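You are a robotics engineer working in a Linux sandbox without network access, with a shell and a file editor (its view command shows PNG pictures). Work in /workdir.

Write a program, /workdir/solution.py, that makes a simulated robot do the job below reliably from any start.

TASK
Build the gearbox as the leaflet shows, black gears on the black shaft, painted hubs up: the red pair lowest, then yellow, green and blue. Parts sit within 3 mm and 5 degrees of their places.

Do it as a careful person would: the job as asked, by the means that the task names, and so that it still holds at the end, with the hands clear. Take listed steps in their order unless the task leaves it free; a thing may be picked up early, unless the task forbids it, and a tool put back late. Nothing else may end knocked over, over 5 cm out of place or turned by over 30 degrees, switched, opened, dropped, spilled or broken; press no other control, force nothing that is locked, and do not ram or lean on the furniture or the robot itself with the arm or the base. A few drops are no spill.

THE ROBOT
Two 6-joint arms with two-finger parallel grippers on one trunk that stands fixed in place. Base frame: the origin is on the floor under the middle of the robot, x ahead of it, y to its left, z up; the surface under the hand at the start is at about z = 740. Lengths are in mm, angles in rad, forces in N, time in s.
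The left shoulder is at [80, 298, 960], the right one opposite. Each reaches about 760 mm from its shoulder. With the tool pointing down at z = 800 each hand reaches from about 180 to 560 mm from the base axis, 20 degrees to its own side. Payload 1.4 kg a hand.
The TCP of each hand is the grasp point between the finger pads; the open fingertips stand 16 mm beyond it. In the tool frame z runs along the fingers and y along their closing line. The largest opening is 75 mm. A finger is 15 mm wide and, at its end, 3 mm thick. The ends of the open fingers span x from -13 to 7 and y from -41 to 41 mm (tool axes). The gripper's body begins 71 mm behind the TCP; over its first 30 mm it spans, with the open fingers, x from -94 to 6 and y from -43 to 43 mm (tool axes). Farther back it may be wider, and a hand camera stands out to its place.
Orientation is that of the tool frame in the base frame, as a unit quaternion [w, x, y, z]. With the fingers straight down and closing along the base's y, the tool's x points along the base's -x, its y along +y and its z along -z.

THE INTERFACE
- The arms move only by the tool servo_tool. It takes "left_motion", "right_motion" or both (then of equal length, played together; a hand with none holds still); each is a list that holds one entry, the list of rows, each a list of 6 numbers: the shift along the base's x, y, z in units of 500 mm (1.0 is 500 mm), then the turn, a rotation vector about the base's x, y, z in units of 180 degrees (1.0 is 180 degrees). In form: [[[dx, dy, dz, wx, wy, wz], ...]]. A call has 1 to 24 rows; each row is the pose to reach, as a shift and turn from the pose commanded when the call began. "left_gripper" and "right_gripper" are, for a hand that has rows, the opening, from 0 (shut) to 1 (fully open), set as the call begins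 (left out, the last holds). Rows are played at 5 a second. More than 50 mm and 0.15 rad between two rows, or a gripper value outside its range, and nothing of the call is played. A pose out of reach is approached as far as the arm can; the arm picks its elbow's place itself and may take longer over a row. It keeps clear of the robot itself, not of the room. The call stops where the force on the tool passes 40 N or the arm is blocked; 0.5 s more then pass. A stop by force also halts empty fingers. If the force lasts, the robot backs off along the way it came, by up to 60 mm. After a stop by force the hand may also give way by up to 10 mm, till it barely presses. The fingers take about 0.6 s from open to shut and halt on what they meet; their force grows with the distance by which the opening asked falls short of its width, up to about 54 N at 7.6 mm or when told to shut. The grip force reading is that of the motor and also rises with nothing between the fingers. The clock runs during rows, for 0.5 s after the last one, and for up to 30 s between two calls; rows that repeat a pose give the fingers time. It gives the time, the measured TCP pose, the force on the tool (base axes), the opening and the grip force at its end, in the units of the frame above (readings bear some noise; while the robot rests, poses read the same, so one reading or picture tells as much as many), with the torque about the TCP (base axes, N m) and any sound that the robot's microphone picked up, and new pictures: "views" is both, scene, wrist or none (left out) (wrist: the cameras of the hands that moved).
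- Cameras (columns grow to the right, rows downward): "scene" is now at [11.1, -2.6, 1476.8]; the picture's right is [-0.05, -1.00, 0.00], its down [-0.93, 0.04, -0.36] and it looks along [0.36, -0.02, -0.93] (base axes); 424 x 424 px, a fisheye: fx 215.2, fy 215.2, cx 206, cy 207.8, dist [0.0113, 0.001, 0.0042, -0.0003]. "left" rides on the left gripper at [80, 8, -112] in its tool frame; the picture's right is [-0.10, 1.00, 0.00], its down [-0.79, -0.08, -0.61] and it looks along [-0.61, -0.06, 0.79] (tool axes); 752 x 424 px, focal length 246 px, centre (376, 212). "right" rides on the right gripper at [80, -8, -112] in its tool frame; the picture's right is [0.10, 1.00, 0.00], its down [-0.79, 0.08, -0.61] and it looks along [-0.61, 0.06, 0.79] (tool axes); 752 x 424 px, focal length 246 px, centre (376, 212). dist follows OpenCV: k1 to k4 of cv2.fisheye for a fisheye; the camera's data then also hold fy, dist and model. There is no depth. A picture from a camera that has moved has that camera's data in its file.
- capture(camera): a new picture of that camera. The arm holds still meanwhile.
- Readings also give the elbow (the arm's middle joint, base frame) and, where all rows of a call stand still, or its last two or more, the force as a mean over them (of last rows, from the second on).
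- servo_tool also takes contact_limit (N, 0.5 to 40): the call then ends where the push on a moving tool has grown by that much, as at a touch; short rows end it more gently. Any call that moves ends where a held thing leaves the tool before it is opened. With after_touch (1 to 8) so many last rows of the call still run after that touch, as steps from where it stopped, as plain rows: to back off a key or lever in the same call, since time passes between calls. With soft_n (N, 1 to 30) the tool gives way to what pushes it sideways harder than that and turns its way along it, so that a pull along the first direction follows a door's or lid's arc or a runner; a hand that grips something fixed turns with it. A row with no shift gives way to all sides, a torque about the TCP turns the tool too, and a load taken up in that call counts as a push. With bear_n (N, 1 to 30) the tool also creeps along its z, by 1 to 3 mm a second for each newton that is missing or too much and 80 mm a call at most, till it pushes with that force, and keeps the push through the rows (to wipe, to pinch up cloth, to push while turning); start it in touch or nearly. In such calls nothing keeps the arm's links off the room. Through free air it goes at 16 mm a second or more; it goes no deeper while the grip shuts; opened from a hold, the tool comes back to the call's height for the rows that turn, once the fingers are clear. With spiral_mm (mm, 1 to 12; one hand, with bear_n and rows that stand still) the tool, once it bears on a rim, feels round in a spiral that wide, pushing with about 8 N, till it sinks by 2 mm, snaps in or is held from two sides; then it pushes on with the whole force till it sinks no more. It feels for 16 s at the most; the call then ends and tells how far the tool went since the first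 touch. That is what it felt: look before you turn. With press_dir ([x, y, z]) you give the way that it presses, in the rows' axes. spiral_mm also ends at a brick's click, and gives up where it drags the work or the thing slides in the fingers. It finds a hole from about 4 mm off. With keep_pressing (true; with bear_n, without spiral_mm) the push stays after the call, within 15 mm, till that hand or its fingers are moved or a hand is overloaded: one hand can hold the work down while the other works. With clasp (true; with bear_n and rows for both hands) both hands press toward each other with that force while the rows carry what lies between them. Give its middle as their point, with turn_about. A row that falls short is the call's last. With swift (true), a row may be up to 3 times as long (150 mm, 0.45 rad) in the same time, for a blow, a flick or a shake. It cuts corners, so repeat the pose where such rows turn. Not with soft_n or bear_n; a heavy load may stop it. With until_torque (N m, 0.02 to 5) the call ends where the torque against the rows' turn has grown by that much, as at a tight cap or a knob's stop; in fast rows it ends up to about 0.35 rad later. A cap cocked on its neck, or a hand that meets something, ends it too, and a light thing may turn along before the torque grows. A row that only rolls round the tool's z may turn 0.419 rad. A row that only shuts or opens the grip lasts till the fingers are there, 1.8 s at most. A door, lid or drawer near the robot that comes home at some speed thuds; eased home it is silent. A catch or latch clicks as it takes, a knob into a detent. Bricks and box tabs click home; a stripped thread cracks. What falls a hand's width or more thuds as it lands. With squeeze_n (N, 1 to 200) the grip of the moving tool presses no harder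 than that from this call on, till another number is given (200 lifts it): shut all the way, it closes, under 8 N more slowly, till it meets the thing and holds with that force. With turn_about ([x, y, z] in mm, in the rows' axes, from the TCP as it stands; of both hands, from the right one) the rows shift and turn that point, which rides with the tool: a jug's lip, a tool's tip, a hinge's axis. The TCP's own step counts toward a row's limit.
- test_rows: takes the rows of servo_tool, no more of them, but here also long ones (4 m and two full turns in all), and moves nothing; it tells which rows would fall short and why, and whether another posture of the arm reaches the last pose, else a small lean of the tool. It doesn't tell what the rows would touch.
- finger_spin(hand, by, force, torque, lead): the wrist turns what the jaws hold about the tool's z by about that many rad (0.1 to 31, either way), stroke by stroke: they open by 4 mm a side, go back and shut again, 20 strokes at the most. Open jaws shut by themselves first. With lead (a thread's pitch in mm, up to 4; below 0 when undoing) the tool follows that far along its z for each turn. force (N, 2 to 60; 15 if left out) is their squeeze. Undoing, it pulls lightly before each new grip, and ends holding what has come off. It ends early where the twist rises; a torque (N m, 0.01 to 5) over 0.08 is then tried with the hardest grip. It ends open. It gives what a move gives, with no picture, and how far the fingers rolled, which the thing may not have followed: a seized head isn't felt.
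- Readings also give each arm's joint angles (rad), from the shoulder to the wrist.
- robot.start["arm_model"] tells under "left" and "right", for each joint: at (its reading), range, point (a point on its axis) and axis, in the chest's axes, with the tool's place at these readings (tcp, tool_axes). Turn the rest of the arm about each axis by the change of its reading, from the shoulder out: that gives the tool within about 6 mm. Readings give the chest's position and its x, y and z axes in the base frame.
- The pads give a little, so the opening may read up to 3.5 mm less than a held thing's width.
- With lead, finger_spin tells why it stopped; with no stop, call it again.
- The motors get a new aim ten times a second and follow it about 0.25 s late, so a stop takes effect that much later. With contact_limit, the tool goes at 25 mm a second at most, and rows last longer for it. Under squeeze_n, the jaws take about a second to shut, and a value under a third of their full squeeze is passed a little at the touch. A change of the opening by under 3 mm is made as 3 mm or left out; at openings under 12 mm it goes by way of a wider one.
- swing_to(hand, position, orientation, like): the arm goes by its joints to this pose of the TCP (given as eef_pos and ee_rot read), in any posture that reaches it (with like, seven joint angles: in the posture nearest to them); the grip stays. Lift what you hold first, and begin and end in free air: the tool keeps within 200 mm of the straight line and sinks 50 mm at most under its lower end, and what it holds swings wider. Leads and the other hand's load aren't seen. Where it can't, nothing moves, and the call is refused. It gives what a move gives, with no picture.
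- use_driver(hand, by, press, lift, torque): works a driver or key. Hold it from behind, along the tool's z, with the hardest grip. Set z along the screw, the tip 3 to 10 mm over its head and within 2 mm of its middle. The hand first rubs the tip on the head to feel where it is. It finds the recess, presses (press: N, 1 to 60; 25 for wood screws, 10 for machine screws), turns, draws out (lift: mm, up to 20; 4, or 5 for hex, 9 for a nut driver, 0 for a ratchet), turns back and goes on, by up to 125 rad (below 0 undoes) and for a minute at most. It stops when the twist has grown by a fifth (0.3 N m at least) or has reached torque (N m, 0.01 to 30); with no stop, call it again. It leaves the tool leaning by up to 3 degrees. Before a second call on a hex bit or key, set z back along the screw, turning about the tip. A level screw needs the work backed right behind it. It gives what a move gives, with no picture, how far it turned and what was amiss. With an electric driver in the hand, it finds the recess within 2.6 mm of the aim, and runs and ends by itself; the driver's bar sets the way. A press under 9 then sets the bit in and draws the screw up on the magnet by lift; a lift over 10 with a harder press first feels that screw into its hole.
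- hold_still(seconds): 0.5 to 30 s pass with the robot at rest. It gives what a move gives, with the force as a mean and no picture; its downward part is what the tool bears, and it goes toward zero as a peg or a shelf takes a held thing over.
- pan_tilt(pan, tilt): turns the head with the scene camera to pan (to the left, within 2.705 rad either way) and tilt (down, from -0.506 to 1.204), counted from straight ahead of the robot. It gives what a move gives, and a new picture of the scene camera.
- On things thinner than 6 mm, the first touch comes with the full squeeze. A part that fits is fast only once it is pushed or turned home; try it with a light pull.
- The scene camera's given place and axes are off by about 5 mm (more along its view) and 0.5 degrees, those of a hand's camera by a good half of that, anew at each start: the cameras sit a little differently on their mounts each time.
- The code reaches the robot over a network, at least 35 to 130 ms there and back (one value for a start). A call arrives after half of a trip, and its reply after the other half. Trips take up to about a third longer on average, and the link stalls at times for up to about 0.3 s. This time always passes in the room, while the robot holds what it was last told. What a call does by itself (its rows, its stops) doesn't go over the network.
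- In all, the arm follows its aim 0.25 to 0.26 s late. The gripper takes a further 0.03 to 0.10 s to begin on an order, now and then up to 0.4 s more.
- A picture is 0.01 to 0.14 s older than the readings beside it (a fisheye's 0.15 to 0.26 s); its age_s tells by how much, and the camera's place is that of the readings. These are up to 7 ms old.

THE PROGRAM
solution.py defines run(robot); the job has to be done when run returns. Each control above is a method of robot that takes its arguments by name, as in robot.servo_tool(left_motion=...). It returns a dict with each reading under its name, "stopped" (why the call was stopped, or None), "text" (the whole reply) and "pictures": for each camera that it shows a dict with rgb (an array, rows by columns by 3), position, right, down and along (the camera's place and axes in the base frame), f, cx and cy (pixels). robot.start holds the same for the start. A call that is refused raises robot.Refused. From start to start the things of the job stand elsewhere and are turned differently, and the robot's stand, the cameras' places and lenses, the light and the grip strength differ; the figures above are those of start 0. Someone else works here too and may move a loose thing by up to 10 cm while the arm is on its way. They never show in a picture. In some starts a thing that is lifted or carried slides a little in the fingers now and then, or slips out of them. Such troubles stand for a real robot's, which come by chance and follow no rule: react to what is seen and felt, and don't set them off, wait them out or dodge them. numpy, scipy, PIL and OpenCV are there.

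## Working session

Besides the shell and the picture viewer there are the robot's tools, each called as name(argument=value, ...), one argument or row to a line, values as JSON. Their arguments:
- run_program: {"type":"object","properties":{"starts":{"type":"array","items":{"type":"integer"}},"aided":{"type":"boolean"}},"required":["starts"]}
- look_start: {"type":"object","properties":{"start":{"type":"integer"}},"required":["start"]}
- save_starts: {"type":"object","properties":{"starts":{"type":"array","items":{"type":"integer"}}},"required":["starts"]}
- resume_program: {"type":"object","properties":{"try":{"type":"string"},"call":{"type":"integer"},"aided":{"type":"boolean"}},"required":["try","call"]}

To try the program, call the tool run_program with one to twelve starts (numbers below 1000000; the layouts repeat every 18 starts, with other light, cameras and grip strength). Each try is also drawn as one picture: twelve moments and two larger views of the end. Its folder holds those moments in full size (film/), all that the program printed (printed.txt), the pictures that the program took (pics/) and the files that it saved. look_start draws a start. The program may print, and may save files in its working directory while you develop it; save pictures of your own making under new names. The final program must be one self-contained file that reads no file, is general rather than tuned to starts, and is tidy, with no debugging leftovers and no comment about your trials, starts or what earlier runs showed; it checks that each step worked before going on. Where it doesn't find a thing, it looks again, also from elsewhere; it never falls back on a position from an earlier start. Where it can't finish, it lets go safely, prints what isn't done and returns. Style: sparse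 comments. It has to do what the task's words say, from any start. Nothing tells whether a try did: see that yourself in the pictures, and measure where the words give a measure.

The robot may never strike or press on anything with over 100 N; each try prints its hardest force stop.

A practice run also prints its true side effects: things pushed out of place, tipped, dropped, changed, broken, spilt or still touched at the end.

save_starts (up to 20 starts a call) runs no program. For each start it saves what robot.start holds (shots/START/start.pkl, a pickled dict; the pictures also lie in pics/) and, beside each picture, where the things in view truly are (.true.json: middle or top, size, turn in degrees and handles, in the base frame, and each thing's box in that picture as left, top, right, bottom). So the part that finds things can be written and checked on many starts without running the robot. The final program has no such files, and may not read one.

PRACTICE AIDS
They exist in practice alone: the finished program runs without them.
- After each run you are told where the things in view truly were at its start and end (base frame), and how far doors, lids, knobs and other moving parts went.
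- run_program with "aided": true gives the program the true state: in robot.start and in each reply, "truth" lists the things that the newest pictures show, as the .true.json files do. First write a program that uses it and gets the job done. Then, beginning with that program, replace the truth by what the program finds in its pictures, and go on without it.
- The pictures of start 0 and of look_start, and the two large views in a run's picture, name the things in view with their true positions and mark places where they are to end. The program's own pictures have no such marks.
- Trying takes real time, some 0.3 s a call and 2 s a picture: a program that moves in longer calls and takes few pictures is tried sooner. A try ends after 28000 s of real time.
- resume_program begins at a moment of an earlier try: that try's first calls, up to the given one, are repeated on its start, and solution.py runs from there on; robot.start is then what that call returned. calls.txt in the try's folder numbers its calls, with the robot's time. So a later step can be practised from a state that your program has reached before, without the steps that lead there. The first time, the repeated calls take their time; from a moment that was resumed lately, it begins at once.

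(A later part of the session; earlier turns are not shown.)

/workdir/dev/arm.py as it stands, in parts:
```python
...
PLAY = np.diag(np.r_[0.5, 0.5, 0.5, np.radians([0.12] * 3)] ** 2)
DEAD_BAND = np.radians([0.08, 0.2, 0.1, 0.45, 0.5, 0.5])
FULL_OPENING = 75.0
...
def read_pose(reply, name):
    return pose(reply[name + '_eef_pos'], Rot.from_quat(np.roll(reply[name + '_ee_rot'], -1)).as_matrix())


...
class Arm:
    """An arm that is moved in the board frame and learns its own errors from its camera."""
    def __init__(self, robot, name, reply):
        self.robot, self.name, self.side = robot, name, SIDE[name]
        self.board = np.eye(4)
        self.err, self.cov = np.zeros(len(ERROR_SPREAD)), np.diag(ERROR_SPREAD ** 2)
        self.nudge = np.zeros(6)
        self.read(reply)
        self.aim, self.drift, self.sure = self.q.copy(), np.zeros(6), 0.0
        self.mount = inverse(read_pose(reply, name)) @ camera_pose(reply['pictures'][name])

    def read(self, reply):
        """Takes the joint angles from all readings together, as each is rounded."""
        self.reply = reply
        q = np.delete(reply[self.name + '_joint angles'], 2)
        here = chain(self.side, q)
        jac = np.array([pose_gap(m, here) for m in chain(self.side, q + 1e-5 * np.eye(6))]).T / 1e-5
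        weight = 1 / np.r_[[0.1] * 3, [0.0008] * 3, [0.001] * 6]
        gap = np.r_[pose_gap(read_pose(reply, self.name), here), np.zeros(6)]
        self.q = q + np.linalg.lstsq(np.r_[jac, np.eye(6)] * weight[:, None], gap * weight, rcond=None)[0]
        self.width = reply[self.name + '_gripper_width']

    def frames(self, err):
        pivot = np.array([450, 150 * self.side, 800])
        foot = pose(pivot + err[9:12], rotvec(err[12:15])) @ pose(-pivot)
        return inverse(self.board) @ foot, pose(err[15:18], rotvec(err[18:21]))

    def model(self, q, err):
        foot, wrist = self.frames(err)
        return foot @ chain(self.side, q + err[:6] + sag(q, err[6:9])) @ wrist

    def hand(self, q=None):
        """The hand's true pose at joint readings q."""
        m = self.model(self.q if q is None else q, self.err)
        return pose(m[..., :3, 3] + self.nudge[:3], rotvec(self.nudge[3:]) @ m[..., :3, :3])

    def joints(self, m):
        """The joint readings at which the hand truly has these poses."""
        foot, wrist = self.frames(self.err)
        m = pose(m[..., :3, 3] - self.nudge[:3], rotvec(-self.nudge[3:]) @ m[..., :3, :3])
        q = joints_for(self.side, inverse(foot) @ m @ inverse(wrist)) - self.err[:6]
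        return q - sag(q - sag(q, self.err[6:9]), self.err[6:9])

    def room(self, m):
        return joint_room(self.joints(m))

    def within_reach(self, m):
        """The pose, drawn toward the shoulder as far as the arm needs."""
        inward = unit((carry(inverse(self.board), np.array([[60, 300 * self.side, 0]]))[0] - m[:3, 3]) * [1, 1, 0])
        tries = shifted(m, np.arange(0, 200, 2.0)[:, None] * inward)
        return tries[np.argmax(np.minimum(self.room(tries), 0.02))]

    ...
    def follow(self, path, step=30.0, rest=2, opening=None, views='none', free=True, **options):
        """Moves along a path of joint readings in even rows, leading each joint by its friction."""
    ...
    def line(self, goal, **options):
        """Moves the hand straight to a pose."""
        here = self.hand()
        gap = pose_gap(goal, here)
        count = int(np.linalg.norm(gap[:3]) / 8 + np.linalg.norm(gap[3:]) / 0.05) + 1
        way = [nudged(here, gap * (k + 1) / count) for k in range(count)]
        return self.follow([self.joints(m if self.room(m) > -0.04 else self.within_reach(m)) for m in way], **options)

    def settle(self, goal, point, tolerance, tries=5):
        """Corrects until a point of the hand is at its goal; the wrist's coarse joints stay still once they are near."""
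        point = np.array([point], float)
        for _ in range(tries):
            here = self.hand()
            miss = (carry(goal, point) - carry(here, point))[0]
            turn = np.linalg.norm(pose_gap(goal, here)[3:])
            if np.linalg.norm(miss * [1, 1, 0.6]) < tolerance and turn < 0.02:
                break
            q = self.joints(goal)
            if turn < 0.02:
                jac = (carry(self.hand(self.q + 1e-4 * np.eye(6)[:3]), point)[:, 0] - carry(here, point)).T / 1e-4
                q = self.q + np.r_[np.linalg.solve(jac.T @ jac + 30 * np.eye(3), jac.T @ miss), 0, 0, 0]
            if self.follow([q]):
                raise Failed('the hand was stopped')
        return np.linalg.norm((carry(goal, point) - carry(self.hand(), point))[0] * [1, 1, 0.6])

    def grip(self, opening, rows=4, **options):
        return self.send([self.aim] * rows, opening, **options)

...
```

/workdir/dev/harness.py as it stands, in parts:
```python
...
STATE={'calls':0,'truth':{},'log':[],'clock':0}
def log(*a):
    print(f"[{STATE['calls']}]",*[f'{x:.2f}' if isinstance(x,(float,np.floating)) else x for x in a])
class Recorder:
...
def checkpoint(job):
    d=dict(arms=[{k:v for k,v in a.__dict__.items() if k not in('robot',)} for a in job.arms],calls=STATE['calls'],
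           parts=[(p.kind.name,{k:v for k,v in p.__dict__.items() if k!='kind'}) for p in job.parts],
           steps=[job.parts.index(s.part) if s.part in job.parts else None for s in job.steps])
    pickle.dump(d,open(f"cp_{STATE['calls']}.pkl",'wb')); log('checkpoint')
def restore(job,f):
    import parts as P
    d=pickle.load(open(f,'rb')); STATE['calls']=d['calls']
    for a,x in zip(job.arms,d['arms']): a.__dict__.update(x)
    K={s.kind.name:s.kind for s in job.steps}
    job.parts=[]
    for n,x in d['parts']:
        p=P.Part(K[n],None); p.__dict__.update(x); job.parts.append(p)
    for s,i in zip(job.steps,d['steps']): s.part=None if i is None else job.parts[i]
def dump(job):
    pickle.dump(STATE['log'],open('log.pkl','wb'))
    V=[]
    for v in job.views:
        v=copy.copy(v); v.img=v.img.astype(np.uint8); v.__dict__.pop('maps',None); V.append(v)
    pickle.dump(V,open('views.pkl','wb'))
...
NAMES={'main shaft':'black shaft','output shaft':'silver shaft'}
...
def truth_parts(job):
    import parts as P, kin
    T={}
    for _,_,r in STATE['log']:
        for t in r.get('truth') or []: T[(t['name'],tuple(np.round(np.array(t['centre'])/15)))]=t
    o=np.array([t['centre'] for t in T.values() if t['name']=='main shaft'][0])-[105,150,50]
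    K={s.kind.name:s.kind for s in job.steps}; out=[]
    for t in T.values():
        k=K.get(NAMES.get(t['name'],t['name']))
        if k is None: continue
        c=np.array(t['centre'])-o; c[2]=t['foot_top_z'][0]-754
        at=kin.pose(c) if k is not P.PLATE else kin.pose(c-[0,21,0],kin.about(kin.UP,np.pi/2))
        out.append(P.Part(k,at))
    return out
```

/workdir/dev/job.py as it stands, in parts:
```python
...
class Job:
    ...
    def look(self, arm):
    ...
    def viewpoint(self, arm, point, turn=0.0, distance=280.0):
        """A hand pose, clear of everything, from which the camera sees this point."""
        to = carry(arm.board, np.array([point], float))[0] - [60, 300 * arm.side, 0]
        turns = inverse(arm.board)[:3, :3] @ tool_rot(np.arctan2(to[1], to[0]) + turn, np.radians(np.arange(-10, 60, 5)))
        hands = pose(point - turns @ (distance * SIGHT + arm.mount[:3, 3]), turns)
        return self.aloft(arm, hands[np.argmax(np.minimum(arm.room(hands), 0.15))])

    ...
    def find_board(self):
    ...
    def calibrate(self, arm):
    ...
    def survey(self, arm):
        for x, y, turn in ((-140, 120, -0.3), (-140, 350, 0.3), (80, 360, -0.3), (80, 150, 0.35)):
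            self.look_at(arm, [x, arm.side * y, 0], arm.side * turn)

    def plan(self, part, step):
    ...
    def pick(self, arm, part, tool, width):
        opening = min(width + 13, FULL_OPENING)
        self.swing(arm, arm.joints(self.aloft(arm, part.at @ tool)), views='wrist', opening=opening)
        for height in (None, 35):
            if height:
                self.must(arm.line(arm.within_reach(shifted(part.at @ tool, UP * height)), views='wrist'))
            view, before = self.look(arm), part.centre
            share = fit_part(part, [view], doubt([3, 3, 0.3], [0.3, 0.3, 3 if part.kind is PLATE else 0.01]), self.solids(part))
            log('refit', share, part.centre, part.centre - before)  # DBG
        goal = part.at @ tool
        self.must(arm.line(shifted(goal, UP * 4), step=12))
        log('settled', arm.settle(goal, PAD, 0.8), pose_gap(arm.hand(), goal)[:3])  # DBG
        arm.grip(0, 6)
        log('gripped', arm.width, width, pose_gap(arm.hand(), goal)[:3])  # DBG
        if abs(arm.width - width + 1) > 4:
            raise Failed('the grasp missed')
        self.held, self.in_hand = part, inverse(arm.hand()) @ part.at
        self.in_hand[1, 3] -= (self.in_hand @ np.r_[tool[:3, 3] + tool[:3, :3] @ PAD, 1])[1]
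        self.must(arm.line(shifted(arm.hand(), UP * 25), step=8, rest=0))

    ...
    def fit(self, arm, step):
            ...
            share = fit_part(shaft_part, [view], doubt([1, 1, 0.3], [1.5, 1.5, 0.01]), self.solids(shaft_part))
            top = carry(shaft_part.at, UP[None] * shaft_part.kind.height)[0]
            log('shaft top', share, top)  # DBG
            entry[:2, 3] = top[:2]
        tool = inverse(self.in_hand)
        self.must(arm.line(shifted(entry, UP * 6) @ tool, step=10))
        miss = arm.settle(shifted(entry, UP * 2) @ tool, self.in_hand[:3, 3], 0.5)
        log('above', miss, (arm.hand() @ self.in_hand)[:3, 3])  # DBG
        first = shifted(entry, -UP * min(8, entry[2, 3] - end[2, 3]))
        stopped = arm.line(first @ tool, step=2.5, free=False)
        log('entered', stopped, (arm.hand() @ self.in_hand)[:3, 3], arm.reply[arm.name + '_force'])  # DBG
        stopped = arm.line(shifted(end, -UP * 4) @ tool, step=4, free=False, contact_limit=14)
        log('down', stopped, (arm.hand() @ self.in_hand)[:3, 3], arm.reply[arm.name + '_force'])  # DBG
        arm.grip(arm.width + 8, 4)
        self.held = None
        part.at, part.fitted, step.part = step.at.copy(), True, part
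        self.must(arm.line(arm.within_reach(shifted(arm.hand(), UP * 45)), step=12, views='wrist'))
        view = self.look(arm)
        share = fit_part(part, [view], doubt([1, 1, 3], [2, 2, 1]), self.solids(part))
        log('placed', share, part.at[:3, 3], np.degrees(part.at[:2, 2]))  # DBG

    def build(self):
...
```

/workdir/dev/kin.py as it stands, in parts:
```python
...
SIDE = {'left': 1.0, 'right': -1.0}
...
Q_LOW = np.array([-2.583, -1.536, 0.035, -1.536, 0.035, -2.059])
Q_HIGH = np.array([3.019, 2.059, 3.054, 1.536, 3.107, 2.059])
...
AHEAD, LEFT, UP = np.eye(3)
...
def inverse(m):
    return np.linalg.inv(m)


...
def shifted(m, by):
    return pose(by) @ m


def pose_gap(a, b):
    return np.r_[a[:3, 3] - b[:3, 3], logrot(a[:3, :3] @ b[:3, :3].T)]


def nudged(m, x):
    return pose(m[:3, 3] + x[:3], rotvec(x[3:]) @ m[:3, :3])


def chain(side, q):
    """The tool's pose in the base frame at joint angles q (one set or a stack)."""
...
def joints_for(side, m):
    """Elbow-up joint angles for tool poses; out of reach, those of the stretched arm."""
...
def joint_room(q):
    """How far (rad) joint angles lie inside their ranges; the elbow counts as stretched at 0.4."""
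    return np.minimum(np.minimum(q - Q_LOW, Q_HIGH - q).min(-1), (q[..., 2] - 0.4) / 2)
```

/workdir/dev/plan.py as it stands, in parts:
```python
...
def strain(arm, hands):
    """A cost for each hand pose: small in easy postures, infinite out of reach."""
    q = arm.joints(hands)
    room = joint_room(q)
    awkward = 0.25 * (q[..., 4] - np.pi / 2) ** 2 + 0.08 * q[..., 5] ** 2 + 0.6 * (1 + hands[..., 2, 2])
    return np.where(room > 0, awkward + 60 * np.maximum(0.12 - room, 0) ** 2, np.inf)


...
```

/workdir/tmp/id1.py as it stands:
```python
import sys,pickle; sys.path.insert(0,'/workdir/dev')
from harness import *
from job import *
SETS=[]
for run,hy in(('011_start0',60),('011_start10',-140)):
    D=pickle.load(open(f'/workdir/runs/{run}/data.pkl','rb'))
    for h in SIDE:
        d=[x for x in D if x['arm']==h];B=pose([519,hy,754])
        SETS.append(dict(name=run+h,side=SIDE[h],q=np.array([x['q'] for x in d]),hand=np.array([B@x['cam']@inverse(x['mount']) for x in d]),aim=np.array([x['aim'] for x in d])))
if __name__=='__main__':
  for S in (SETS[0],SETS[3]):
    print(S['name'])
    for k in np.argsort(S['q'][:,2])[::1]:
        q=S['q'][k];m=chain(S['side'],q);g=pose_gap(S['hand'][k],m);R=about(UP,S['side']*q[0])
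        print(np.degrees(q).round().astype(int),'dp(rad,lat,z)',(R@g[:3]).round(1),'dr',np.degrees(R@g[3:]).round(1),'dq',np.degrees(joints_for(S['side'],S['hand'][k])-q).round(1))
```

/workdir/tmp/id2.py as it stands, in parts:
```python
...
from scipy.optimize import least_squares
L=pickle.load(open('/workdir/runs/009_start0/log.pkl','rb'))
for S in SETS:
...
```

```bash
cd /workdir/tmp; cat > id3.py <<'E'
from id1 import *
from scipy.optimize import least_squares
L=pickle.load(open('/workdir/runs/009_start0/log.pkl','rb'))
for S in SETS:
    a=Arm(None,'left' if S['side']>0 else 'right',L[0][2])
    dq=np.diff(S['q'],axis=0);q=S['q'][1:];H=S['hand'][1:];lag=(S['aim']-S['q'])[1:]
    for nm,s in(('dir',np.clip(dq/.01,-1,1)),('lag',lag/DEAD_BAND*[1,0,0,0,1,1])):
        def res(x,prior=True):
            M=a.model(q+s*np.radians(x[21:]*.3),x[:21]*ERROR_SPREAD);r=np.array([pose_gap(h,m) for h,m in zip(H,M)])*np.repeat([1,57.3],3)
            return np.r_[(r/np.repeat([.4,.1],3)).ravel(),x] if prior else r
        x=least_squares(res,np.zeros(27)).x;r=res(x,False)
        print(S['name'],nm,x[21:]*.3,' rms',r.std(0),'max',abs(r).max(0))
    d=np.degrees(lag*np.sign(dq));k=q[:,2]>.9;print('   lag',np.median(d[k],0),d[k].std(0),'bias',np.degrees(lag[k]).mean(0))
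E
python3 id3.py
```

```text
011_start0left dir [-0.07 -0.07 -0.   -0.03 -0.11 -0.02]  rms [0.57 0.73 0.36 0.07 0.07 0.11] max [1.4  1.92 0.95 0.2  0.17 0.25]
011_start0left lag [-0.02 -0.    0.   -0.   -0.09 -0.01]  rms [0.58 0.84 0.65 0.07 0.09 0.13] max [1.48 1.65 1.18 0.17 0.25 0.25]
   lag [0.02 0.21 0.16 0.4  0.5  0.39] [0.09 0.21 0.29 0.28 0.16 0.15] bias [ 0.01 -0.13  0.13 -0.15 -0.17  0.07]
011_start0right dir [-0.05 -0.04  0.   -0.02 -0.09 -0.05]  rms [0.63 0.67 0.4  0.05 0.07 0.11] max [1.1  1.29 1.37 0.16 0.27 0.23]
011_start0right lag [-0.04  0.    0.   -0.   -0.08 -0.03]  rms [0.57 0.67 0.53 0.06 0.08 0.1 ] max [1.07 2.04 1.05 0.13 0.22 0.2 ]
   lag [0.04 0.3  0.2  0.56 0.51 0.49] [0.11 0.21 0.31 0.36 0.14 0.15] bias [-0.01 -0.11  0.06 -0.09  0.04 -0.  ]
011_start10left dir [-0.03 -0.07 -0.   -0.01 -0.1  -0.08]  rms [0.75 0.69 0.36 0.07 0.07 0.12] max [1.16 1.17 1.38 0.24 0.22 0.25]
011_start10left lag [-0.03 -0.    0.    0.   -0.07 -0.06]  rms [0.69 0.7  0.65 0.07 0.09 0.12] max [1.36 1.33 1.08 0.2  0.2  0.31]
   lag [-0.    0.15  0.31  0.46  0.54  0.51] [0.14 0.46 0.84 0.47 0.16 0.28] bias [-0.06  0.22 -0.57  0.32 -0.07  0.01]
011_start10right dir [-0.08 -0.06 -0.   -0.02 -0.1  -0.03]  rms [0.92 0.92 0.6  0.09 0.08 0.12] max [1.84 2.33 1.3  0.26 0.15 0.29]
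011_start10right lag [-0.02  0.   -0.    0.   -0.07 -0.03]  rms [0.97 1.07 0.7  0.09 0.1  0.13] max [1.96 2.31 1.5  0.2  0.24 0.26]
   lag [-0.03  0.11 -0.07  0.34  0.52  0.49] [0.15 0.43 0.72 0.51 0.15 0.14] bias [-0.07 -0.21  0.1  -0.06  0.11  0.26]
```

```bash
cd /workdir; python3 - <<'E'
s=open('dev/kin.py').read()
s=s.replace('''the elbow counts as stretched at 0.4."""
    return np.minimum(np.minimum(q - Q_LOW, Q_HIGH - q).min(-1), (q[..., 2] - 0.4) / 2)''','''the elbow counts as stretched at 0.42."""
    return np.minimum(np.minimum(q - Q_LOW, Q_HIGH - q).min(-1) - 0.03, (q[..., 2] - 0.42) / 3)''')
open('dev/kin.py','w').write(s)
s=open('dev/arm.py').read()
s=s.replace('''DEAD_BAND = np.radians([0.08, 0.2, 0.1, 0.45, 0.5, 0.5])''','''BACKLASH = np.radians([0.06, 0.06, 0, 0.02, 0.1, 0.04])
DEAD_BAND = np.radians([0.05, 0.2, 0.12, 0.45, 0.5, 0.48]) + BACKLASH''')
s=s.replace('''        self.nudge = np.zeros(6)
        self.read(reply)''','''        self.nudge, self.q = np.zeros(6), np.delete(reply[name + '_joint angles'], 2)
        self.read(reply)''')
s=s.replace('''        self.q = q + np.linalg.lstsq(np.r_[jac, np.eye(6)] * weight[:, None], gap * weight, rcond=None)[0]
''','''        q += np.linalg.lstsq(np.r_[jac, np.eye(6)] * weight[:, None], gap * weight, rcond=None)[0]
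        self.q = np.clip(self.q, q - BACKLASH, q + BACKLASH)
''')
s=s.replace('''        return joint_room(self.joints(m))
''','''        """How far inside its ranges the arm is: as the motors read it, and as its links stand with the hand's true pitch."""
        foot, wrist = self.frames(self.err)
        stretch = 190 * (self.err[3] + 1.5 * self.err[2]) * AHEAD
        links = joints_for(self.side, shifted(inverse(foot) @ m @ inverse(wrist), stretch))
        return np.minimum(joint_room(self.joints(m)), joint_room(links))
''')
s=s.replace("np.minimum(self.room(tries), 0.02)","np.minimum(self.room(tries), 0.04)")
s=s.replace("self.room(m) > -0.04","self.room(m) > -0.02")
s=s.replace("""            if self.follow([q]):""","""            log('   settle', miss, np.degrees(turn), np.degrees(q - self.q))  # DBG
            if self.follow([q]):""")
open('dev/arm.py','w').write(s)
s=open('dev/plan.py').read()
s=s.replace('''    q = arm.joints(hands)
    room = joint_room(q)''','''    q, room = arm.joints(hands), arm.room(hands)''')
s=s.replace("60 * np.maximum(0.12 - room, 0) ** 2","150 * np.maximum(0.16 - room, 0) ** 2")
open('dev/plan.py','w').write(s)
s=open('dev/job.py').read()
a=s.index("        first = shifted(entry");b=s.index("        arm.grip(arm.width + 8, 4)")
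s=s[:a]+'''        first = shifted(entry, -UP * min(5, entry[2, 3] - end[2, 3] + 1))
        stopped = arm.line(first @ tool, step=2, free=False)
        log('entered', stopped, (arm.hand() @ self.in_hand)[:3, 3], arm.reply[arm.name + '_force'])  # DBG
        if (arm.hand() @ self.in_hand)[2, 3] > entry[2, 3] - 2.5:
            arm.grip(None, 3, bear_n=10, spiral_mm=4, press_dir=[0, 0, -1])
            log('spiral', (arm.hand() @ self.in_hand)[:3, 3], arm.reply[arm.name + '_force'], arm.reply['text'].split('head pan')[1][20:], arm.reply['clock'])  # DBG
        stopped = arm.line(shifted(end, -UP * 4) @ tool, step=4, free=False, contact_limit=14)
        log('down', stopped, (arm.hand() @ self.in_hand)[:3, 3], arm.reply[arm.name + '_force'])  # DBG
'''+s[b:]
s=s.replace("np.minimum(arm.room(hands), 0.15)","np.minimum(arm.room(hands), 0.13)")
s=s.replace('''        for height in (None, 35):''','''        sync(self, part)  # DBG
        for height in (None, 35):''')
s=s.replace('''            view, before = self.look(arm), part.centre
''','''            sync(self, part)  # DBG
            view, before = self.look(arm), part.centre
''')
open('dev/job.py','w').write(s)
s=open('dev/harness.py').read()
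s+='''
def sync(job,part):
    import kin
    T=[t for t in STATE['last'].get('truth') or [] if NAMES.get(t['name'],t['name'])==part.kind.name]
    if T and part.kind.name!='end plate':
        c=min((np.array(t['centre'])-STATE['origin'] for t in T),key=lambda c:np.linalg.norm(c-part.centre))
        if 4<np.linalg.norm(c-part.centre)<120: log('MOVED',c); part.at=kin.shifted(part.at,(c-part.centre)*[1,1,0])
builtins.sync=sync
'''
s=s.replace("    K={s.kind.name:s.kind for s in job.steps}; out=[]","    K={s.kind.name:s.kind for s in job.steps}; out=[]; STATE['origin']=o")
s=s.replace("calls=STATE['calls'],","calls=STATE['calls'],origin=STATE.get('origin'),").replace("STATE['calls']=d['calls']","STATE['calls']=d['calls']; STATE['origin']=d.get('origin')")
open('dev/harness.py','w').write(s)
E
cat > solution.py <<'E'
import sys,traceback; sys.path.insert(0,'/workdir/dev')
from harness import *
from job import *
def run(robot):
    job=Job(Recorder(robot))
    try:
        job.find_board()
        for arm in job.arms[::-1]:
            job.calibrate(arm); job.survey(arm)
        job.parts=truth_parts(job); log(len(job.parts)); checkpoint(job)
        job.steps=job.steps[:4]
        job.build()
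    except Exception: traceback.print_exc(file=sys.stdout)
    dump(job); print(' '*2000)
E
```

```text
(no output)
```

run_program(
  starts=[0],
  aided=true,
)

```text
start 0: the program ran to its end; ended at 229 s after 102 calls; force stops 0; side effects: none; picture: runs/012_start0/film.png
truly, at the start (base frame, mm): ball bearing middle [348.0, 295.0, 759.0], turned 147.0 degrees; main shaft middle [624.0, 210.0, 804.0], turned -90.0 degrees; thrust washer middle [624.0, 285.0, 763.0], turned -90.0 degrees; dowel pin middle [506.0, 290.0, 765.0], turned 117.0 degrees; ball bearing middle [348.0, -16.0, 759.0], turned -30.0 degrees; output shaft middle [624.0, -90.0, 801.0], turned -90.0 degrees; thrust washer middle [624.0, -165.0, 763.0], turned -90.0 degrees; dowel pin middle [656.0, -164.0, 765.0], turned -122.0 degrees; smallest black gear middle [457.0, 327.0, 760.0], turned -16.0 degrees; largest silver gear middle [457.0, -227.0, 760.0], turned 23.0 degrees; small black gear middle [589.0, 381.0, 760.0], turned 66.0 degrees; large silver gear middle [570.0, -304.0, 760.0], turned 147.0 degrees; large black gear middle [353.0, 234.0, 760.0], turned -56.0 degrees; small silver gear middle [554.0, -109.0, 760.0], turned -110.0 degrees; largest black gear middle [377.0, 127.0, 760.0], turned -127.0 degrees; smallest silver gear middle [400.0, -94.0, 760.0], turned -107.0 degrees
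truly, at the end (base frame, mm): ball bearing middle [519.0, 80.0, 783.0], turned 16.0 degrees; main shaft middle [519.0, 80.0, 818.0], turned -100.0 degrees; thrust washer middle [624.0, 285.0, 763.0], turned -90.0 degrees; dowel pin middle [506.0, 290.0, 765.0], turned 117.0 degrees; ball bearing middle [519.0, 39.0, 783.0], turned 100.0 degrees; output shaft middle [519.0, 39.0, 815.0], turned -80.0 degrees; thrust washer middle [624.0, -165.0, 763.0], turned -90.0 degrees; dowel pin middle [656.0, -164.0, 765.0], turned -122.0 degrees; smallest black gear middle [457.0, 327.0, 760.0], turned -16.0 degrees; largest silver gear middle [457.0, -227.0, 760.0], turned 23.0 degrees; small black gear middle [589.0, 381.0, 760.0], turned 66.0 degrees; large silver gear middle [570.0, -304.0, 760.0], turned 147.0 degrees; large black gear middle [353.0, 234.0, 760.0], turned -56.0 degrees; small silver gear middle [554.0, -109.0, 760.0], turned -110.0 degrees; largest black gear middle [377.0, 127.0, 760.0], turned -127.0 degrees; smallest silver gear middle [400.0, -94.0, 760.0], turned -107.0 degrees
 -1.59] 0.57 [ 0.09  0.31 -0.22  0.    0.    0.  ]
[96]    settle [-1.78 -0.63 -1.62] 0.52 [ 0.06 -0.04  0.32  0.    0.    0.  ]
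[97]    settle [1.8  1.87 3.16] 0.95 [ 0.04 -0.08 -0.38  0.    0.    0.  ]
[98] above 2.33 [  1.   -19.1   37.99]
[99] entered None [  0.37 -21.09  30.48] [0.8, 0.2, -0.5]
[100] down None [  0.36 -20.11  13.09] [-2.2, -1.4, 9.7]
[102] view 27 right share 0.81 [-0.5   0.19 -0.92] [-0.08  0.1   0.11]
[102] placed 0.84 [ -0.13 -21.03  13.53] [0.62 0.61]
[102] checkpoint
```

```bash
cd /workdir; sed -n '15,200p' runs/012_start0/printed.txt | cut -c1-260
```

```text
[17] 18
[17] checkpoint
[17] ===== ball bearing [-171.   235.     5.5]
[17] plan left ball bearing 0.00 0.43 pitch 0.00
[17] plan right ball bearing 0.38 inf pitch 45.00
[18] view 12 left share 0.90 [-0.13  0.14  0.66] [-0.08 -0.03 -0.1 ]
[18] refit 0.77 [-171.34  235.57    5.45] [-0.34  0.57 -0.05]
[19] view 13 left share 0.85 [-0.73  0.27  0.68] [-0.02  0.05 -0.14]
[19] refit 0.79 [-171.35  235.82    5.38] [-0.01  0.26 -0.07]
[20]    settle [-0.4  -0.09 -4.17] 0.27 [ 0.02  1.18 -0.46  0.    0.    0.  ]
[21]    settle [-1.46 -0.15 -0.15] 0.53 [ 0.04 -0.09  0.24  0.    0.    0.  ]
[22]    settle [0.77 0.83 1.08] 0.80 [-0.18 -0.25  0.01  0.    0.    0.  ]
[23] settled 0.51 [ 0.48  0.19 -0.38]
[24] gripped 33.80 35.00 [-0.17  0.35 -0.23]
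[25] place [0.39] [ 0.  21.  25.5] [ 31.03  57.22  59.67  59.29  88.78 -98.58]
[28] view 14 left share 0.65 [ 0.59  1.4  -0.49] [-0.08  0.1   0.14]
[28] in hand 0.83 [-0.    0.05  0.76] [-0.16 -1.23 -0.01]
[29]    settle [ 0.78 -0.7  -4.02] 0.18 [ 0.03  0.81 -0.61  0.    0.    0.  ]
[30]    settle [-0.67  0.    0.07] 0.22 [ 0.04 -0.1   0.16  0.    0.    0.  ]
[31]    settle [-2.47  1.28 -1.82] 0.27 [ 0.03 -0.08  0.57  0.    0.    0.  ]
[32] above 0.39 [ 0.3  20.76 31.92]
[33] entered None [-0.61 21.01 24.91] [0.9, -1.3, 0.5]
[34] down None [-0.62 21.05 24.  ] [-0.9, 0.2, 4.3]
[36] view 15 left share 0.74 [ 0.55 -0.31 -0.08] [0.06 0.12 0.05]
[36] placed 0.79 [-0.23 21.25 23.48] [ 0.46 -0.05]
[36] checkpoint
[36] ===== ball bearing [-171.   -76.     5.5]
[36] plan left ball bearing 0.00 0.98 pitch 0.00
[36] plan right ball bearing 1.31 inf pitch -40.00
[38] view 16 left share 0.89 [ 0.11  0.81 -0.29] [0.19 0.07 0.04]
[38] refit 0.77 [-171.5   -76.      5.46] [-0.5   0.   -0.04]
[39] view 17 left share 0.86 [0.54 0.65 0.17] [ 0.09 -0.04  0.08]
[39] refit 0.78 [-171.55  -75.85    5.39] [-0.04  0.15 -0.07]
[40]    settle [-0.43 -0.82 -5.35] 0.27 [ 0.13  1.06 -0.62  0.    0.    0.  ]
[41] settled 0.63 [ 0.19 -0.02  0.99]
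[42] gripped 33.40 35.00 [ 0.45 -0.57  0.87]
[43] place [1.07] [  0.  -21.   25.5] [ 25.16  61.52  51.16  63.51  88.38 105.22]
[46] view 18 left share 0.65 [-1.29  0.59  0.6 ] [0.12 0.14 0.12]
[46] in hand 0.80 [-1.15  0.08  0.33] [-0.13 -0.74 -0.  ]
[47]    settle [-0.74  0.36 -4.18] 0.20 [ 0.    0.56 -0.15  0.    0.    0.  ]
[48]    settle [-0.43  0.06 -1.17] 0.21 [0.02 0.13 0.   0.   0.   0.  ]
[49]    settle [-0.53  0.1  -1.16] 0.20 [0.02 0.12 0.04 0.   0.   0.  ]
[50]    settle [-0.22 -0.21  1.  ] 0.37 [ 0.03 -0.18  0.12  0.    0.    0.  ]
[51]    settle [ 0.23 -0.29  1.67] 0.39 [ 0.02 -0.23  0.06  0.    0.    0.  ]
[52] above 0.84 [ -0.11 -20.77  30.67]
[53] entered None [  0.15 -21.31  30.16] [0.3, -0.1, 1.3]
[54] spiral [ -1.58 -21.66  22.77] [2.5, 2.0, 10.6] 2] 140.10
[55] down None [ -0.77 -21.41  23.15] [-3.2, 0.8, 9.5]
[57] view 19 left share 0.69 [-0.91  0.25  0.04] [0.06 0.06 0.13]
[57] placed 0.74 [  0.09 -21.15  24.04] [-0.3 -0.4]
[57] checkpoint
[57] ===== black shaft [105. 150.  50.]
[57] plan left black shaft 0.08 0.08 pitch 30.00
[59] view 20 left share 0.75 [-0.28 -0.4   0.18] [-0.06 -0.16 -0.02]
[59] refit 0.50 [105.84 149.95  49.99] [ 0.84 -0.05 -0.01]
[60] view 21 left share 0.76 [ 0.02  0.93 -0.39] [ 0.05 -0.08  0.14]
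[60] refit 0.51 [105.4  149.74  49.97] [-0.45 -0.21 -0.02]
[61]    settle [-0.52 -0.9  -4.49] 0.79 [ 0.1   0.58 -0.16  0.    0.    0.  ]
[62]    settle [ 0.46 -0.78 -0.  ] 0.53 [ 0.07  0.1  -0.16  0.    0.    0.  ]
[63]    settle [ 0.5  -0.74  0.23] 0.57 [ 0.07  0.07 -0.15  0.    0.    0.  ]
[64]    settle [ 0.58 -0.69  0.42] 0.57 [ 0.06  0.05 -0.16  0.    0.    0.  ]
[65]    settle [ 0.75 -0.7   0.75] 0.56 [ 0.06  0.03 -0.19  0.    0.    0.  ]
[66] settled 0.25 [-0.07  0.35 -0.01]
[67] gripped 13.60 15.00 [-0.07  0.35 -0.34]
[68] place [0.08] [-0. 21. 12.] [26.36 35.54 88.2  22.21 91.4   6.51]
[71] view 22 left share 0.85 [ 1.15 -0.01 -0.49] [-0.02  0.09  0.02]
[71] in hand 0.66 [ 0.43 -0.12  1.64] [ 0.02  1.97 -0.01]
[72]    settle [-0.36  0.92 -3.11] 0.44 [-0.07  0.42 -0.06  0.    0.    0.  ]
[73]    settle [-6.34  2.8  -2.65] 0.31 [ 0.05 -0.59  1.29  0.    0.    0.  ]
[74]    settle [-1.69  1.19  0.34] 0.59 [-0.04 -0.36  0.46  0.    0.    0.  ]
[75]    settle [-0.59 -0.79  0.83] 0.69 [ 0.11 -0.17  0.1   0.    0.    0.  ]
[76]    settle [-0.33 -0.02  0.73] 0.72 [ 0.02 -0.17  0.11  0.    0.    0.  ]
[77] above 0.53 [ 0.37 21.   35.86]
[78] entered None [ 0.44 20.43 29.66] [2.2, -0.4, -1.3]
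[79] down None [ 0.82 21.08 11.43] [-0.9, 0.2, 7.4]
[81] view 23 left share 0.86 [ 0.52 -0.53 -0.27] [-0.06  0.04 -0.11]
[81] placed 0.48 [ 0.18 21.41 13.31] [ 0.18 -0.48]
[81] checkpoint
[81] ===== silver shaft [ 105. -150.   47.]
[81] plan left silver shaft 0.39 0.30 pitch 60.00
[81] plan right silver shaft 0.15 0.11 pitch 35.00
[83] view 24 right share 0.76 [-0.11  0.13 -0.18] [-0.07 -0.09  0.1 ]
[83] refit 0.86 [ 106.08 -149.91   46.94] [ 1.08  0.09 -0.06]
[84] view 25 right share 0.75 [-0.2   0.24  0.31] [ 0.02 -0.08  0.13]
[84] refit 0.82 [ 106.83 -149.64   46.87] [ 0.75  0.27 -0.07]
[85]    settle [ 1.08  0.91 -3.64] 0.34 [ 0.05  0.76 -0.66  0.    0.    0.  ]
[86]    settle [ 1.05 -0.28 -1.32] 0.40 [-0.06  0.35 -0.37  0.    0.    0.  ]
[87] settled 0.52 [-0.25 -0.31  0.39]
[88] gripped 13.60 15.00 [ 0.05 -0.75 -1.16]
[89] place [0.11] [ -0. -21.  12.] [36.53 49.76 68.01 27.96 92.35  4.28]
[92] view 26 right share 0.83 [ 0.12 -0.4   0.01] [-0.    0.05  0.03]
[92] in hand 0.73 [ 1.62 -0.52  0.06] [ 0.43  2.6  -0.31]
[93]    settle [ 1.64  2.9  -1.38] 0.75 [ 0.13  0.68 -0.82  0.    0.    0.  ]
[94]    settle [-0.45  1.11 -1.87] 0.36 [ 0.12  0.32 -0.2   0.    0.    0.  ]
[95]    settle [-0.15  0.96 -1.59] 0.57 [ 0.09  0.31 -0.22  0.    0.    0.  ]
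[96]    settle [-1.78 -0.63 -1.62] 0.52 [ 0.06 -0.04  0.32  0.    0.    0.  ]
[97]    settle [1.8  1.87 3.16] 0.95 [ 0.04 -0.08 -0.38  0.    0.    0.  ]
[98] above 2.33 [  1.   -19.1   37.99]
[99] entered None [  0.37 -21.09  30.48] [0.8, 0.2, -0.5]
[100] down None [  0.36 -20.11  13.09] [-2.2, -1.4, 9.7]
[102] view 27 right share 0.81 [-0.5   0.19 -0.92] [-0.08  0.1   0.11]
[102] placed 0.84 [ -0.13 -21.03  13.53] [0.62 0.61]
[102] checkpoint
                                                                                                                                                                                                                                                                    
```

```bash
cd /workdir; cat > tmp/t4.py <<'E'
import sys,pickle; sys.path.insert(0,'/workdir/dev')
from harness import *
from job import *
L=pickle.load(open(f'runs/{sys.argv[1]}/log.pkl','rb'))
import arm as A; A.BACKLASH[:]=0
for h in SIDE:
    a=Arm(None,h,L[0][2]);cmd=read_pose(L[0][2],h);q0=a.q.copy();a0=q0
    for i,(n,kw,r) in enumerate(L):
        if h+'_motion' in kw:
            cmd=nudged(cmd,np.array(kw[h+'_motion'][0][-1])*np.repeat([500,np.pi],3));a.read(r);aim=joints_for(a.side,cmd)
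            if 'bear_n' in kw or r['stopped']: cmd=chain(a.side,a.q);aim=a.q;print('reset')
            if i>18 and abs(aim-a0).max()<.2: print(i,h[0],'daim',np.degrees(aim-a0)[:5],'dq',np.degrees(a.q-q0)[:5],'lag',np.degrees(aim-a.q)[:5],np.degrees(a.q[2]).round())
            q0,a0=a.q.copy(),aim
E
python3 tmp/t4.py 012_start0 | head -60
```

```text
20 l daim [-0.13  4.71  2.1  -6.84  1.29] dq [ 0.06  4.78  2.14 -7.04  0.56] lag [-0.24  0.29  0.04 -0.37  0.41] 121.0
21 l daim [ 0.06  1.13 -0.68 -0.   -0.  ] dq [-0.07  1.27 -0.71 -0.    0.  ] lag [-0.1   0.15  0.06 -0.37  0.4 ] 120.0
22 l daim [ 0.26 -0.55  0.31  0.    0.  ] dq [ 0.29 -0.12  0.44 -0.24 -0.  ] lag [-0.13 -0.28 -0.07 -0.13  0.41] 121.0
23 l daim [-0.27 -0.18 -0.   -0.    0.  ] dq [-0.35 -0.09 -0.13  0.06  0.01] lag [-0.06 -0.38  0.06 -0.19  0.4 ] 121.0
24 l daim [0. 0. 0. 0. 0.] dq [ 0.03 -0.1   0.14 -0.03  0.03] lag [-0.09 -0.27 -0.08 -0.16  0.37] 121.0
25 l daim [ 0.   -3.72 -1.67  6.08 -0.  ] dq [-0.04 -4.05 -1.2   5.15 -0.03] lag [-0.05  0.06 -0.56  0.78  0.39] 120.0
29 l daim [ 0.68  0.77  2.16 -3.09  1.35] dq [ 0.61  0.77  2.15 -3.2   1.28] lag [ 0.06  0.43 -0.39 -0.27  0.69] 59.0
30 l daim [-0.05  0.69 -0.64 -0.   -0.09] dq [-0.01  0.85 -0.66 -0.11  0.04] lag [ 0.03  0.27 -0.36 -0.17  0.57] 58.0
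31 l daim [ 0.04 -0.59  0.37  0.   -0.  ] dq [ 0.02 -0.06 -0.43  0.06 -0.  ] lag [ 0.04 -0.26  0.44 -0.23  0.57] 58.0
32 l daim [ 0.01 -0.02  0.15  0.    0.  ] dq [ 0.03 -0.02  0.43  0.02 -0.01] lag [ 0.02 -0.26  0.16 -0.25  0.58] 58.0
33 l daim [ 0.04  0.06  1.46 -1.88 -0.  ] dq [ 0.04 -0.22  1.98 -2.13 -0.04] lag [ 0.02  0.02 -0.37 -0.    0.62] 60.0
34 l daim [ 0.    0.81  0.11 -0.59  0.  ] dq [ 0.04  0.22  0.05 -0.12  0.16] lag [-0.02  0.62 -0.31 -0.48  0.46] 60.0
35 l daim [0. 0. 0. 0. 0.] dq [ 0.05  0.1  -0.23  0.44  0.36] lag [-0.08  0.51 -0.08 -0.92  0.11] 60.0
36 l daim [-0.15 -3.09 -6.12  9.86  0.  ] dq [-0.2  -2.43 -5.96  8.63 -0.01] lag [-0.03 -0.16 -0.24  0.32  0.11] 54.0
37 l daim [ 0.26 -3.77 -4.92  8.96  0.  ] dq [ 0.17 -3.7  -4.62  7.74  0.  ] lag [ 0.06 -0.22 -0.54  1.53  0.11] 50.0
40 l daim [ 0.13  2.63  2.7  -5.3  -0.  ] dq [ 0.11  2.46  2.71 -5.18  0.01] lag [ 0.13  0.29  0.07 -0.49 -0.3 ] 73.0
41 l daim [ 0.1   0.99 -0.94  0.23 -0.  ] dq [ 0.11  0.81 -0.42 -0.11  0.06] lag [ 0.13  0.47 -0.45 -0.16 -0.36] 73.0
42 l daim [0. 0. 0. 0. 0.] dq [-0.02  0.01 -0.01 -0.13 -0.14] lag [ 0.15  0.46 -0.44 -0.03 -0.22] 73.0
43 l daim [-0.28 -2.9  -1.76  4.83 -0.  ] dq [-0.12 -2.1  -1.92  4.09  0.01] lag [-0.01 -0.34 -0.29  0.72 -0.23] 71.0
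46 l daim [ 0.57 11.23 -3.61 -8.71 -1.27] dq [ 0.71 11.72 -4.92 -7.34 -0.51] lag [-0.08 -0.15  0.57 -0.7  -0.72] 46.0
47 l daim [-0.46  0.55  3.13 -3.96 -0.73] dq [-0.47  0.3   3.56 -4.53 -0.8 ] lag [-0.07  0.11  0.14 -0.13 -0.66] 49.0
48 l daim [ 0.02  0.65 -0.59  0.03  0.05] dq [-0.01  0.39 -0.08 -0.07  0.03] lag [-0.04  0.36 -0.37 -0.04 -0.64] 49.0
49 l daim [ 0.    0.01  0.05 -0.   -0.  ] dq [ 0.    0.01 -0.02 -0.01 -0.  ] lag [-0.05  0.37 -0.31 -0.03 -0.64] 49.0
50 l daim [ 0.    0.03  0.27 -0.   -0.  ] dq [-0.05  0.25  0.03 -0.12 -0.12] lag [ 0.01  0.15 -0.07  0.09 -0.52] 49.0
51 l daim [ 0.21 -0.61  0.12 -0.    0.  ] dq [ 0.13 -0.2   0.31 -0.2  -0.02] lag [ 0.09 -0.26 -0.26  0.29 -0.5 ] 50.0
52 l daim [-0.02 -0.16  0.2  -0.   -0.  ] dq [-0.04 -0.03 -0.01  0.02  0.01] lag [ 0.11 -0.38 -0.06  0.28 -0.51] 50.0
53 l daim [ 0.03  0.03  1.46 -1.92 -0.  ] dq [ 0.08  0.13  0.09 -0.23 -0.02] lag [ 0.06 -0.49  1.31 -1.42 -0.5 ] 50.0
reset
54 l daim [-0.57 -1.18  3.74 -2.81 -1.03] dq [-0.52 -1.67  5.05 -4.23 -1.52] lag [0. 0. 0. 0. 0.] 55.0
55 l daim [ 0.52  1.69 -3.24  2.84  2.05] dq [ 0.36  1.68 -3.35  2.55  1.11] lag [0.16 0.01 0.11 0.3  0.94] 51.0
56 l daim [0. 0. 0. 0. 0.] dq [ 0.04 -0.06  0.01 -0.58  0.25] lag [0.12 0.07 0.11 0.87 0.69] 51.0
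57 l daim [-0.37 -2.06 -7.49  8.67 -0.41] dq [-0.17 -1.41 -6.69  8.3   1.11] lag [-0.08 -0.58 -0.7   1.24 -0.82] 45.0
58 l daim [-0.27 -8.99  3.82  5.46 -0.  ] dq [-0.16 -9.26  4.36  4.8  -0.04] lag [-0.18 -0.32 -1.24  1.89 -0.79] 49.0
60 l daim [ 0.29  1.33  3.16 -3.55  0.14] dq [ 0.39  1.21  2.64 -3.32  0.12] lag [ 0.22  1.25 -3.58  3.04  0.06] 59.0
61 l daim [ 0.22  1.1   4.92 -5.89  0.09] dq [ 0.04  0.99  5.14 -6.27 -0.09] lag [ 0.41  1.37 -3.81  3.42  0.24] 65.0
62 l daim [-0.08  0.15  0.46 -0.   -0.35] dq [ 0.03  0.42  0.13 -0.14  0.06] lag [ 0.29  1.1  -3.48  3.56 -0.18] 65.0
63 l daim [ 0.02 -0.01  0.05 -0.03 -0.  ] dq [-0.01  0.01  0.02 -0.03  0.01] lag [ 0.32  1.07 -3.46  3.55 -0.18] 65.0
64 l daim [ 0.02  0.01 -0.03 -0.02 -0.  ] dq [ 0.01  0.01  0.01 -0.01  0.  ] lag [ 0.33  1.07 -3.5   3.54 -0.18] 65.0
65 l daim [ 0.02 -0.04 -0.04 -0.   -0.  ] dq [ 0.   -0.02  0.07 -0.04  0.  ] lag [ 0.34  1.06 -3.61  3.58 -0.18] 65.0
66 l daim [ 0.02  0.   -0.03 -0.03 -0.  ] dq [ 0.03  0.05 -0.17  0.03 -0.05] lag [ 0.33  1.01 -3.47  3.52 -0.13] 65.0
67 l daim [0. 0. 0. 0. 0.] dq [-0.01  0.05 -0.02 -0.02 -0.  ] lag [ 0.34  0.97 -3.45  3.54 -0.13] 65.0
68 l daim [-0.02 -1.55 -3.77  4.86 -0.  ] dq [ 0.06 -1.11 -2.86  3.88  0.04] lag [ 0.26  0.53 -4.36  4.52 -0.17] 62.0
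72 l daim [ 0.12 -2.66  7.45 -7.45  0.58] dq [ 0.11 -2.    7.22 -7.31  0.83] lag [ 0.12  0.   -2.61  2.06  0.13] 88.0
73 l daim [-0.24  1.39 -0.99  0.51 -0.02] dq [-0.2   0.92 -0.95 -0.38 -0.13] lag [ 0.09  0.47 -2.65  2.95  0.24] 87.0
74 l daim [ 0.26 -0.84  0.91 -0.   -0.  ] dq [ 0.2  -0.35  0.83  0.03  0.04] lag [ 0.15 -0.02 -2.56  2.92  0.2 ] 88.0
75 l daim [-0.23 -0.1   0.13 -0.    0.  ] dq [-0.26 -0.2   0.37 -0.04 -0.09] lag [ 0.18  0.07 -2.81  2.96  0.29] 88.0
76 l daim [ 0.26 -0.06  0.04 -0.   -0.  ] dq [ 0.22  0.   -0.02  0.01  0.04] lag [ 0.21  0.01 -2.75  2.96  0.25] 88.0
77 l daim [-0.01 -0.05  0.03 -0.   -0.  ] dq [-0.   -0.01 -0.    0.01 -0.  ] lag [ 0.2  -0.03 -2.71  2.95  0.25] 88.0
78 l daim [-0.   -0.13  2.16 -2.82 -0.  ] dq [ 0.06 -0.17  2.   -2.46  0.1 ] lag [ 0.15  0.02 -2.56  2.59  0.14] 90.0
79 l daim [-0.19  2.1   2.58 -4.22  0.  ] dq [-0.18  1.57  2.08 -3.47  0.09] lag [ 0.13  0.55 -2.05  1.83  0.05] 92.0
80 l daim [0. 0. 0. 0. 0.] dq [ 0.08  0.23  0.01 -0.56  0.1 ] lag [ 0.05  0.32 -2.07  2.4  -0.05] 92.0
81 l daim [-0.09 -3.37 -6.94 10.2  -0.  ] dq [-0.16 -3.16 -6.27  9.02 -0.1 ] lag [ 0.12  0.11 -2.74  3.57  0.05] 86.0
84 r daim [-0.3  -0.69  6.78 -6.37  0.  ] dq [-0.13 -0.38  6.34 -6.26  0.  ] lag [-0.15 -0.45  1.11 -1.2  -0.45] 45.0
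85 r daim [ 0.03  1.56  5.34 -6.33  1.32] dq [ 0.07  1.01  5.89 -6.4   0.63] lag [-0.18  0.1   0.56 -1.13  0.23] 51.0
86 r daim [ 0.27  0.7  -0.82  0.17  0.  ] dq [ 0.18  0.28 -0.02 -0.24  0.09] lag [-0.1   0.52 -0.23 -0.72  0.15] 51.0
87 r daim [-0.22  0.02  0.07  0.   -0.  ] dq [-0.17  0.13  0.01 -0.2   0.12] lag [-0.15  0.41 -0.16 -0.51  0.03] 51.0
88 r daim [0. 0. 0. 0. 0.] dq [-0.08 -0.11  0.39 -0.48 -0.3 ] lag [-0.07  0.52 -0.55 -0.04  0.33] 51.0
89 r daim [ 0.   -1.42 -3.57  5.15 -0.  ] dq [-0.01 -0.06 -4.42  4.8  -0.09] lag [-0.06 -0.83  0.29  0.32  0.42] 47.0
93 r daim [ 0.   -3.15  9.15 -9.43  0.  ] dq [-0.01 -2.4   8.8  -9.06  0.14] lag [-0.02 -0.75  0.4  -1.56  0.24] 70.0
94 r daim [ 0.17  1.34 -1.1   0.38 -0.  ] dq [ 0.03  0.22 -0.07 -0.5  -0.07] lag [ 0.11  0.37 -0.62 -0.67  0.31] 70.0
```

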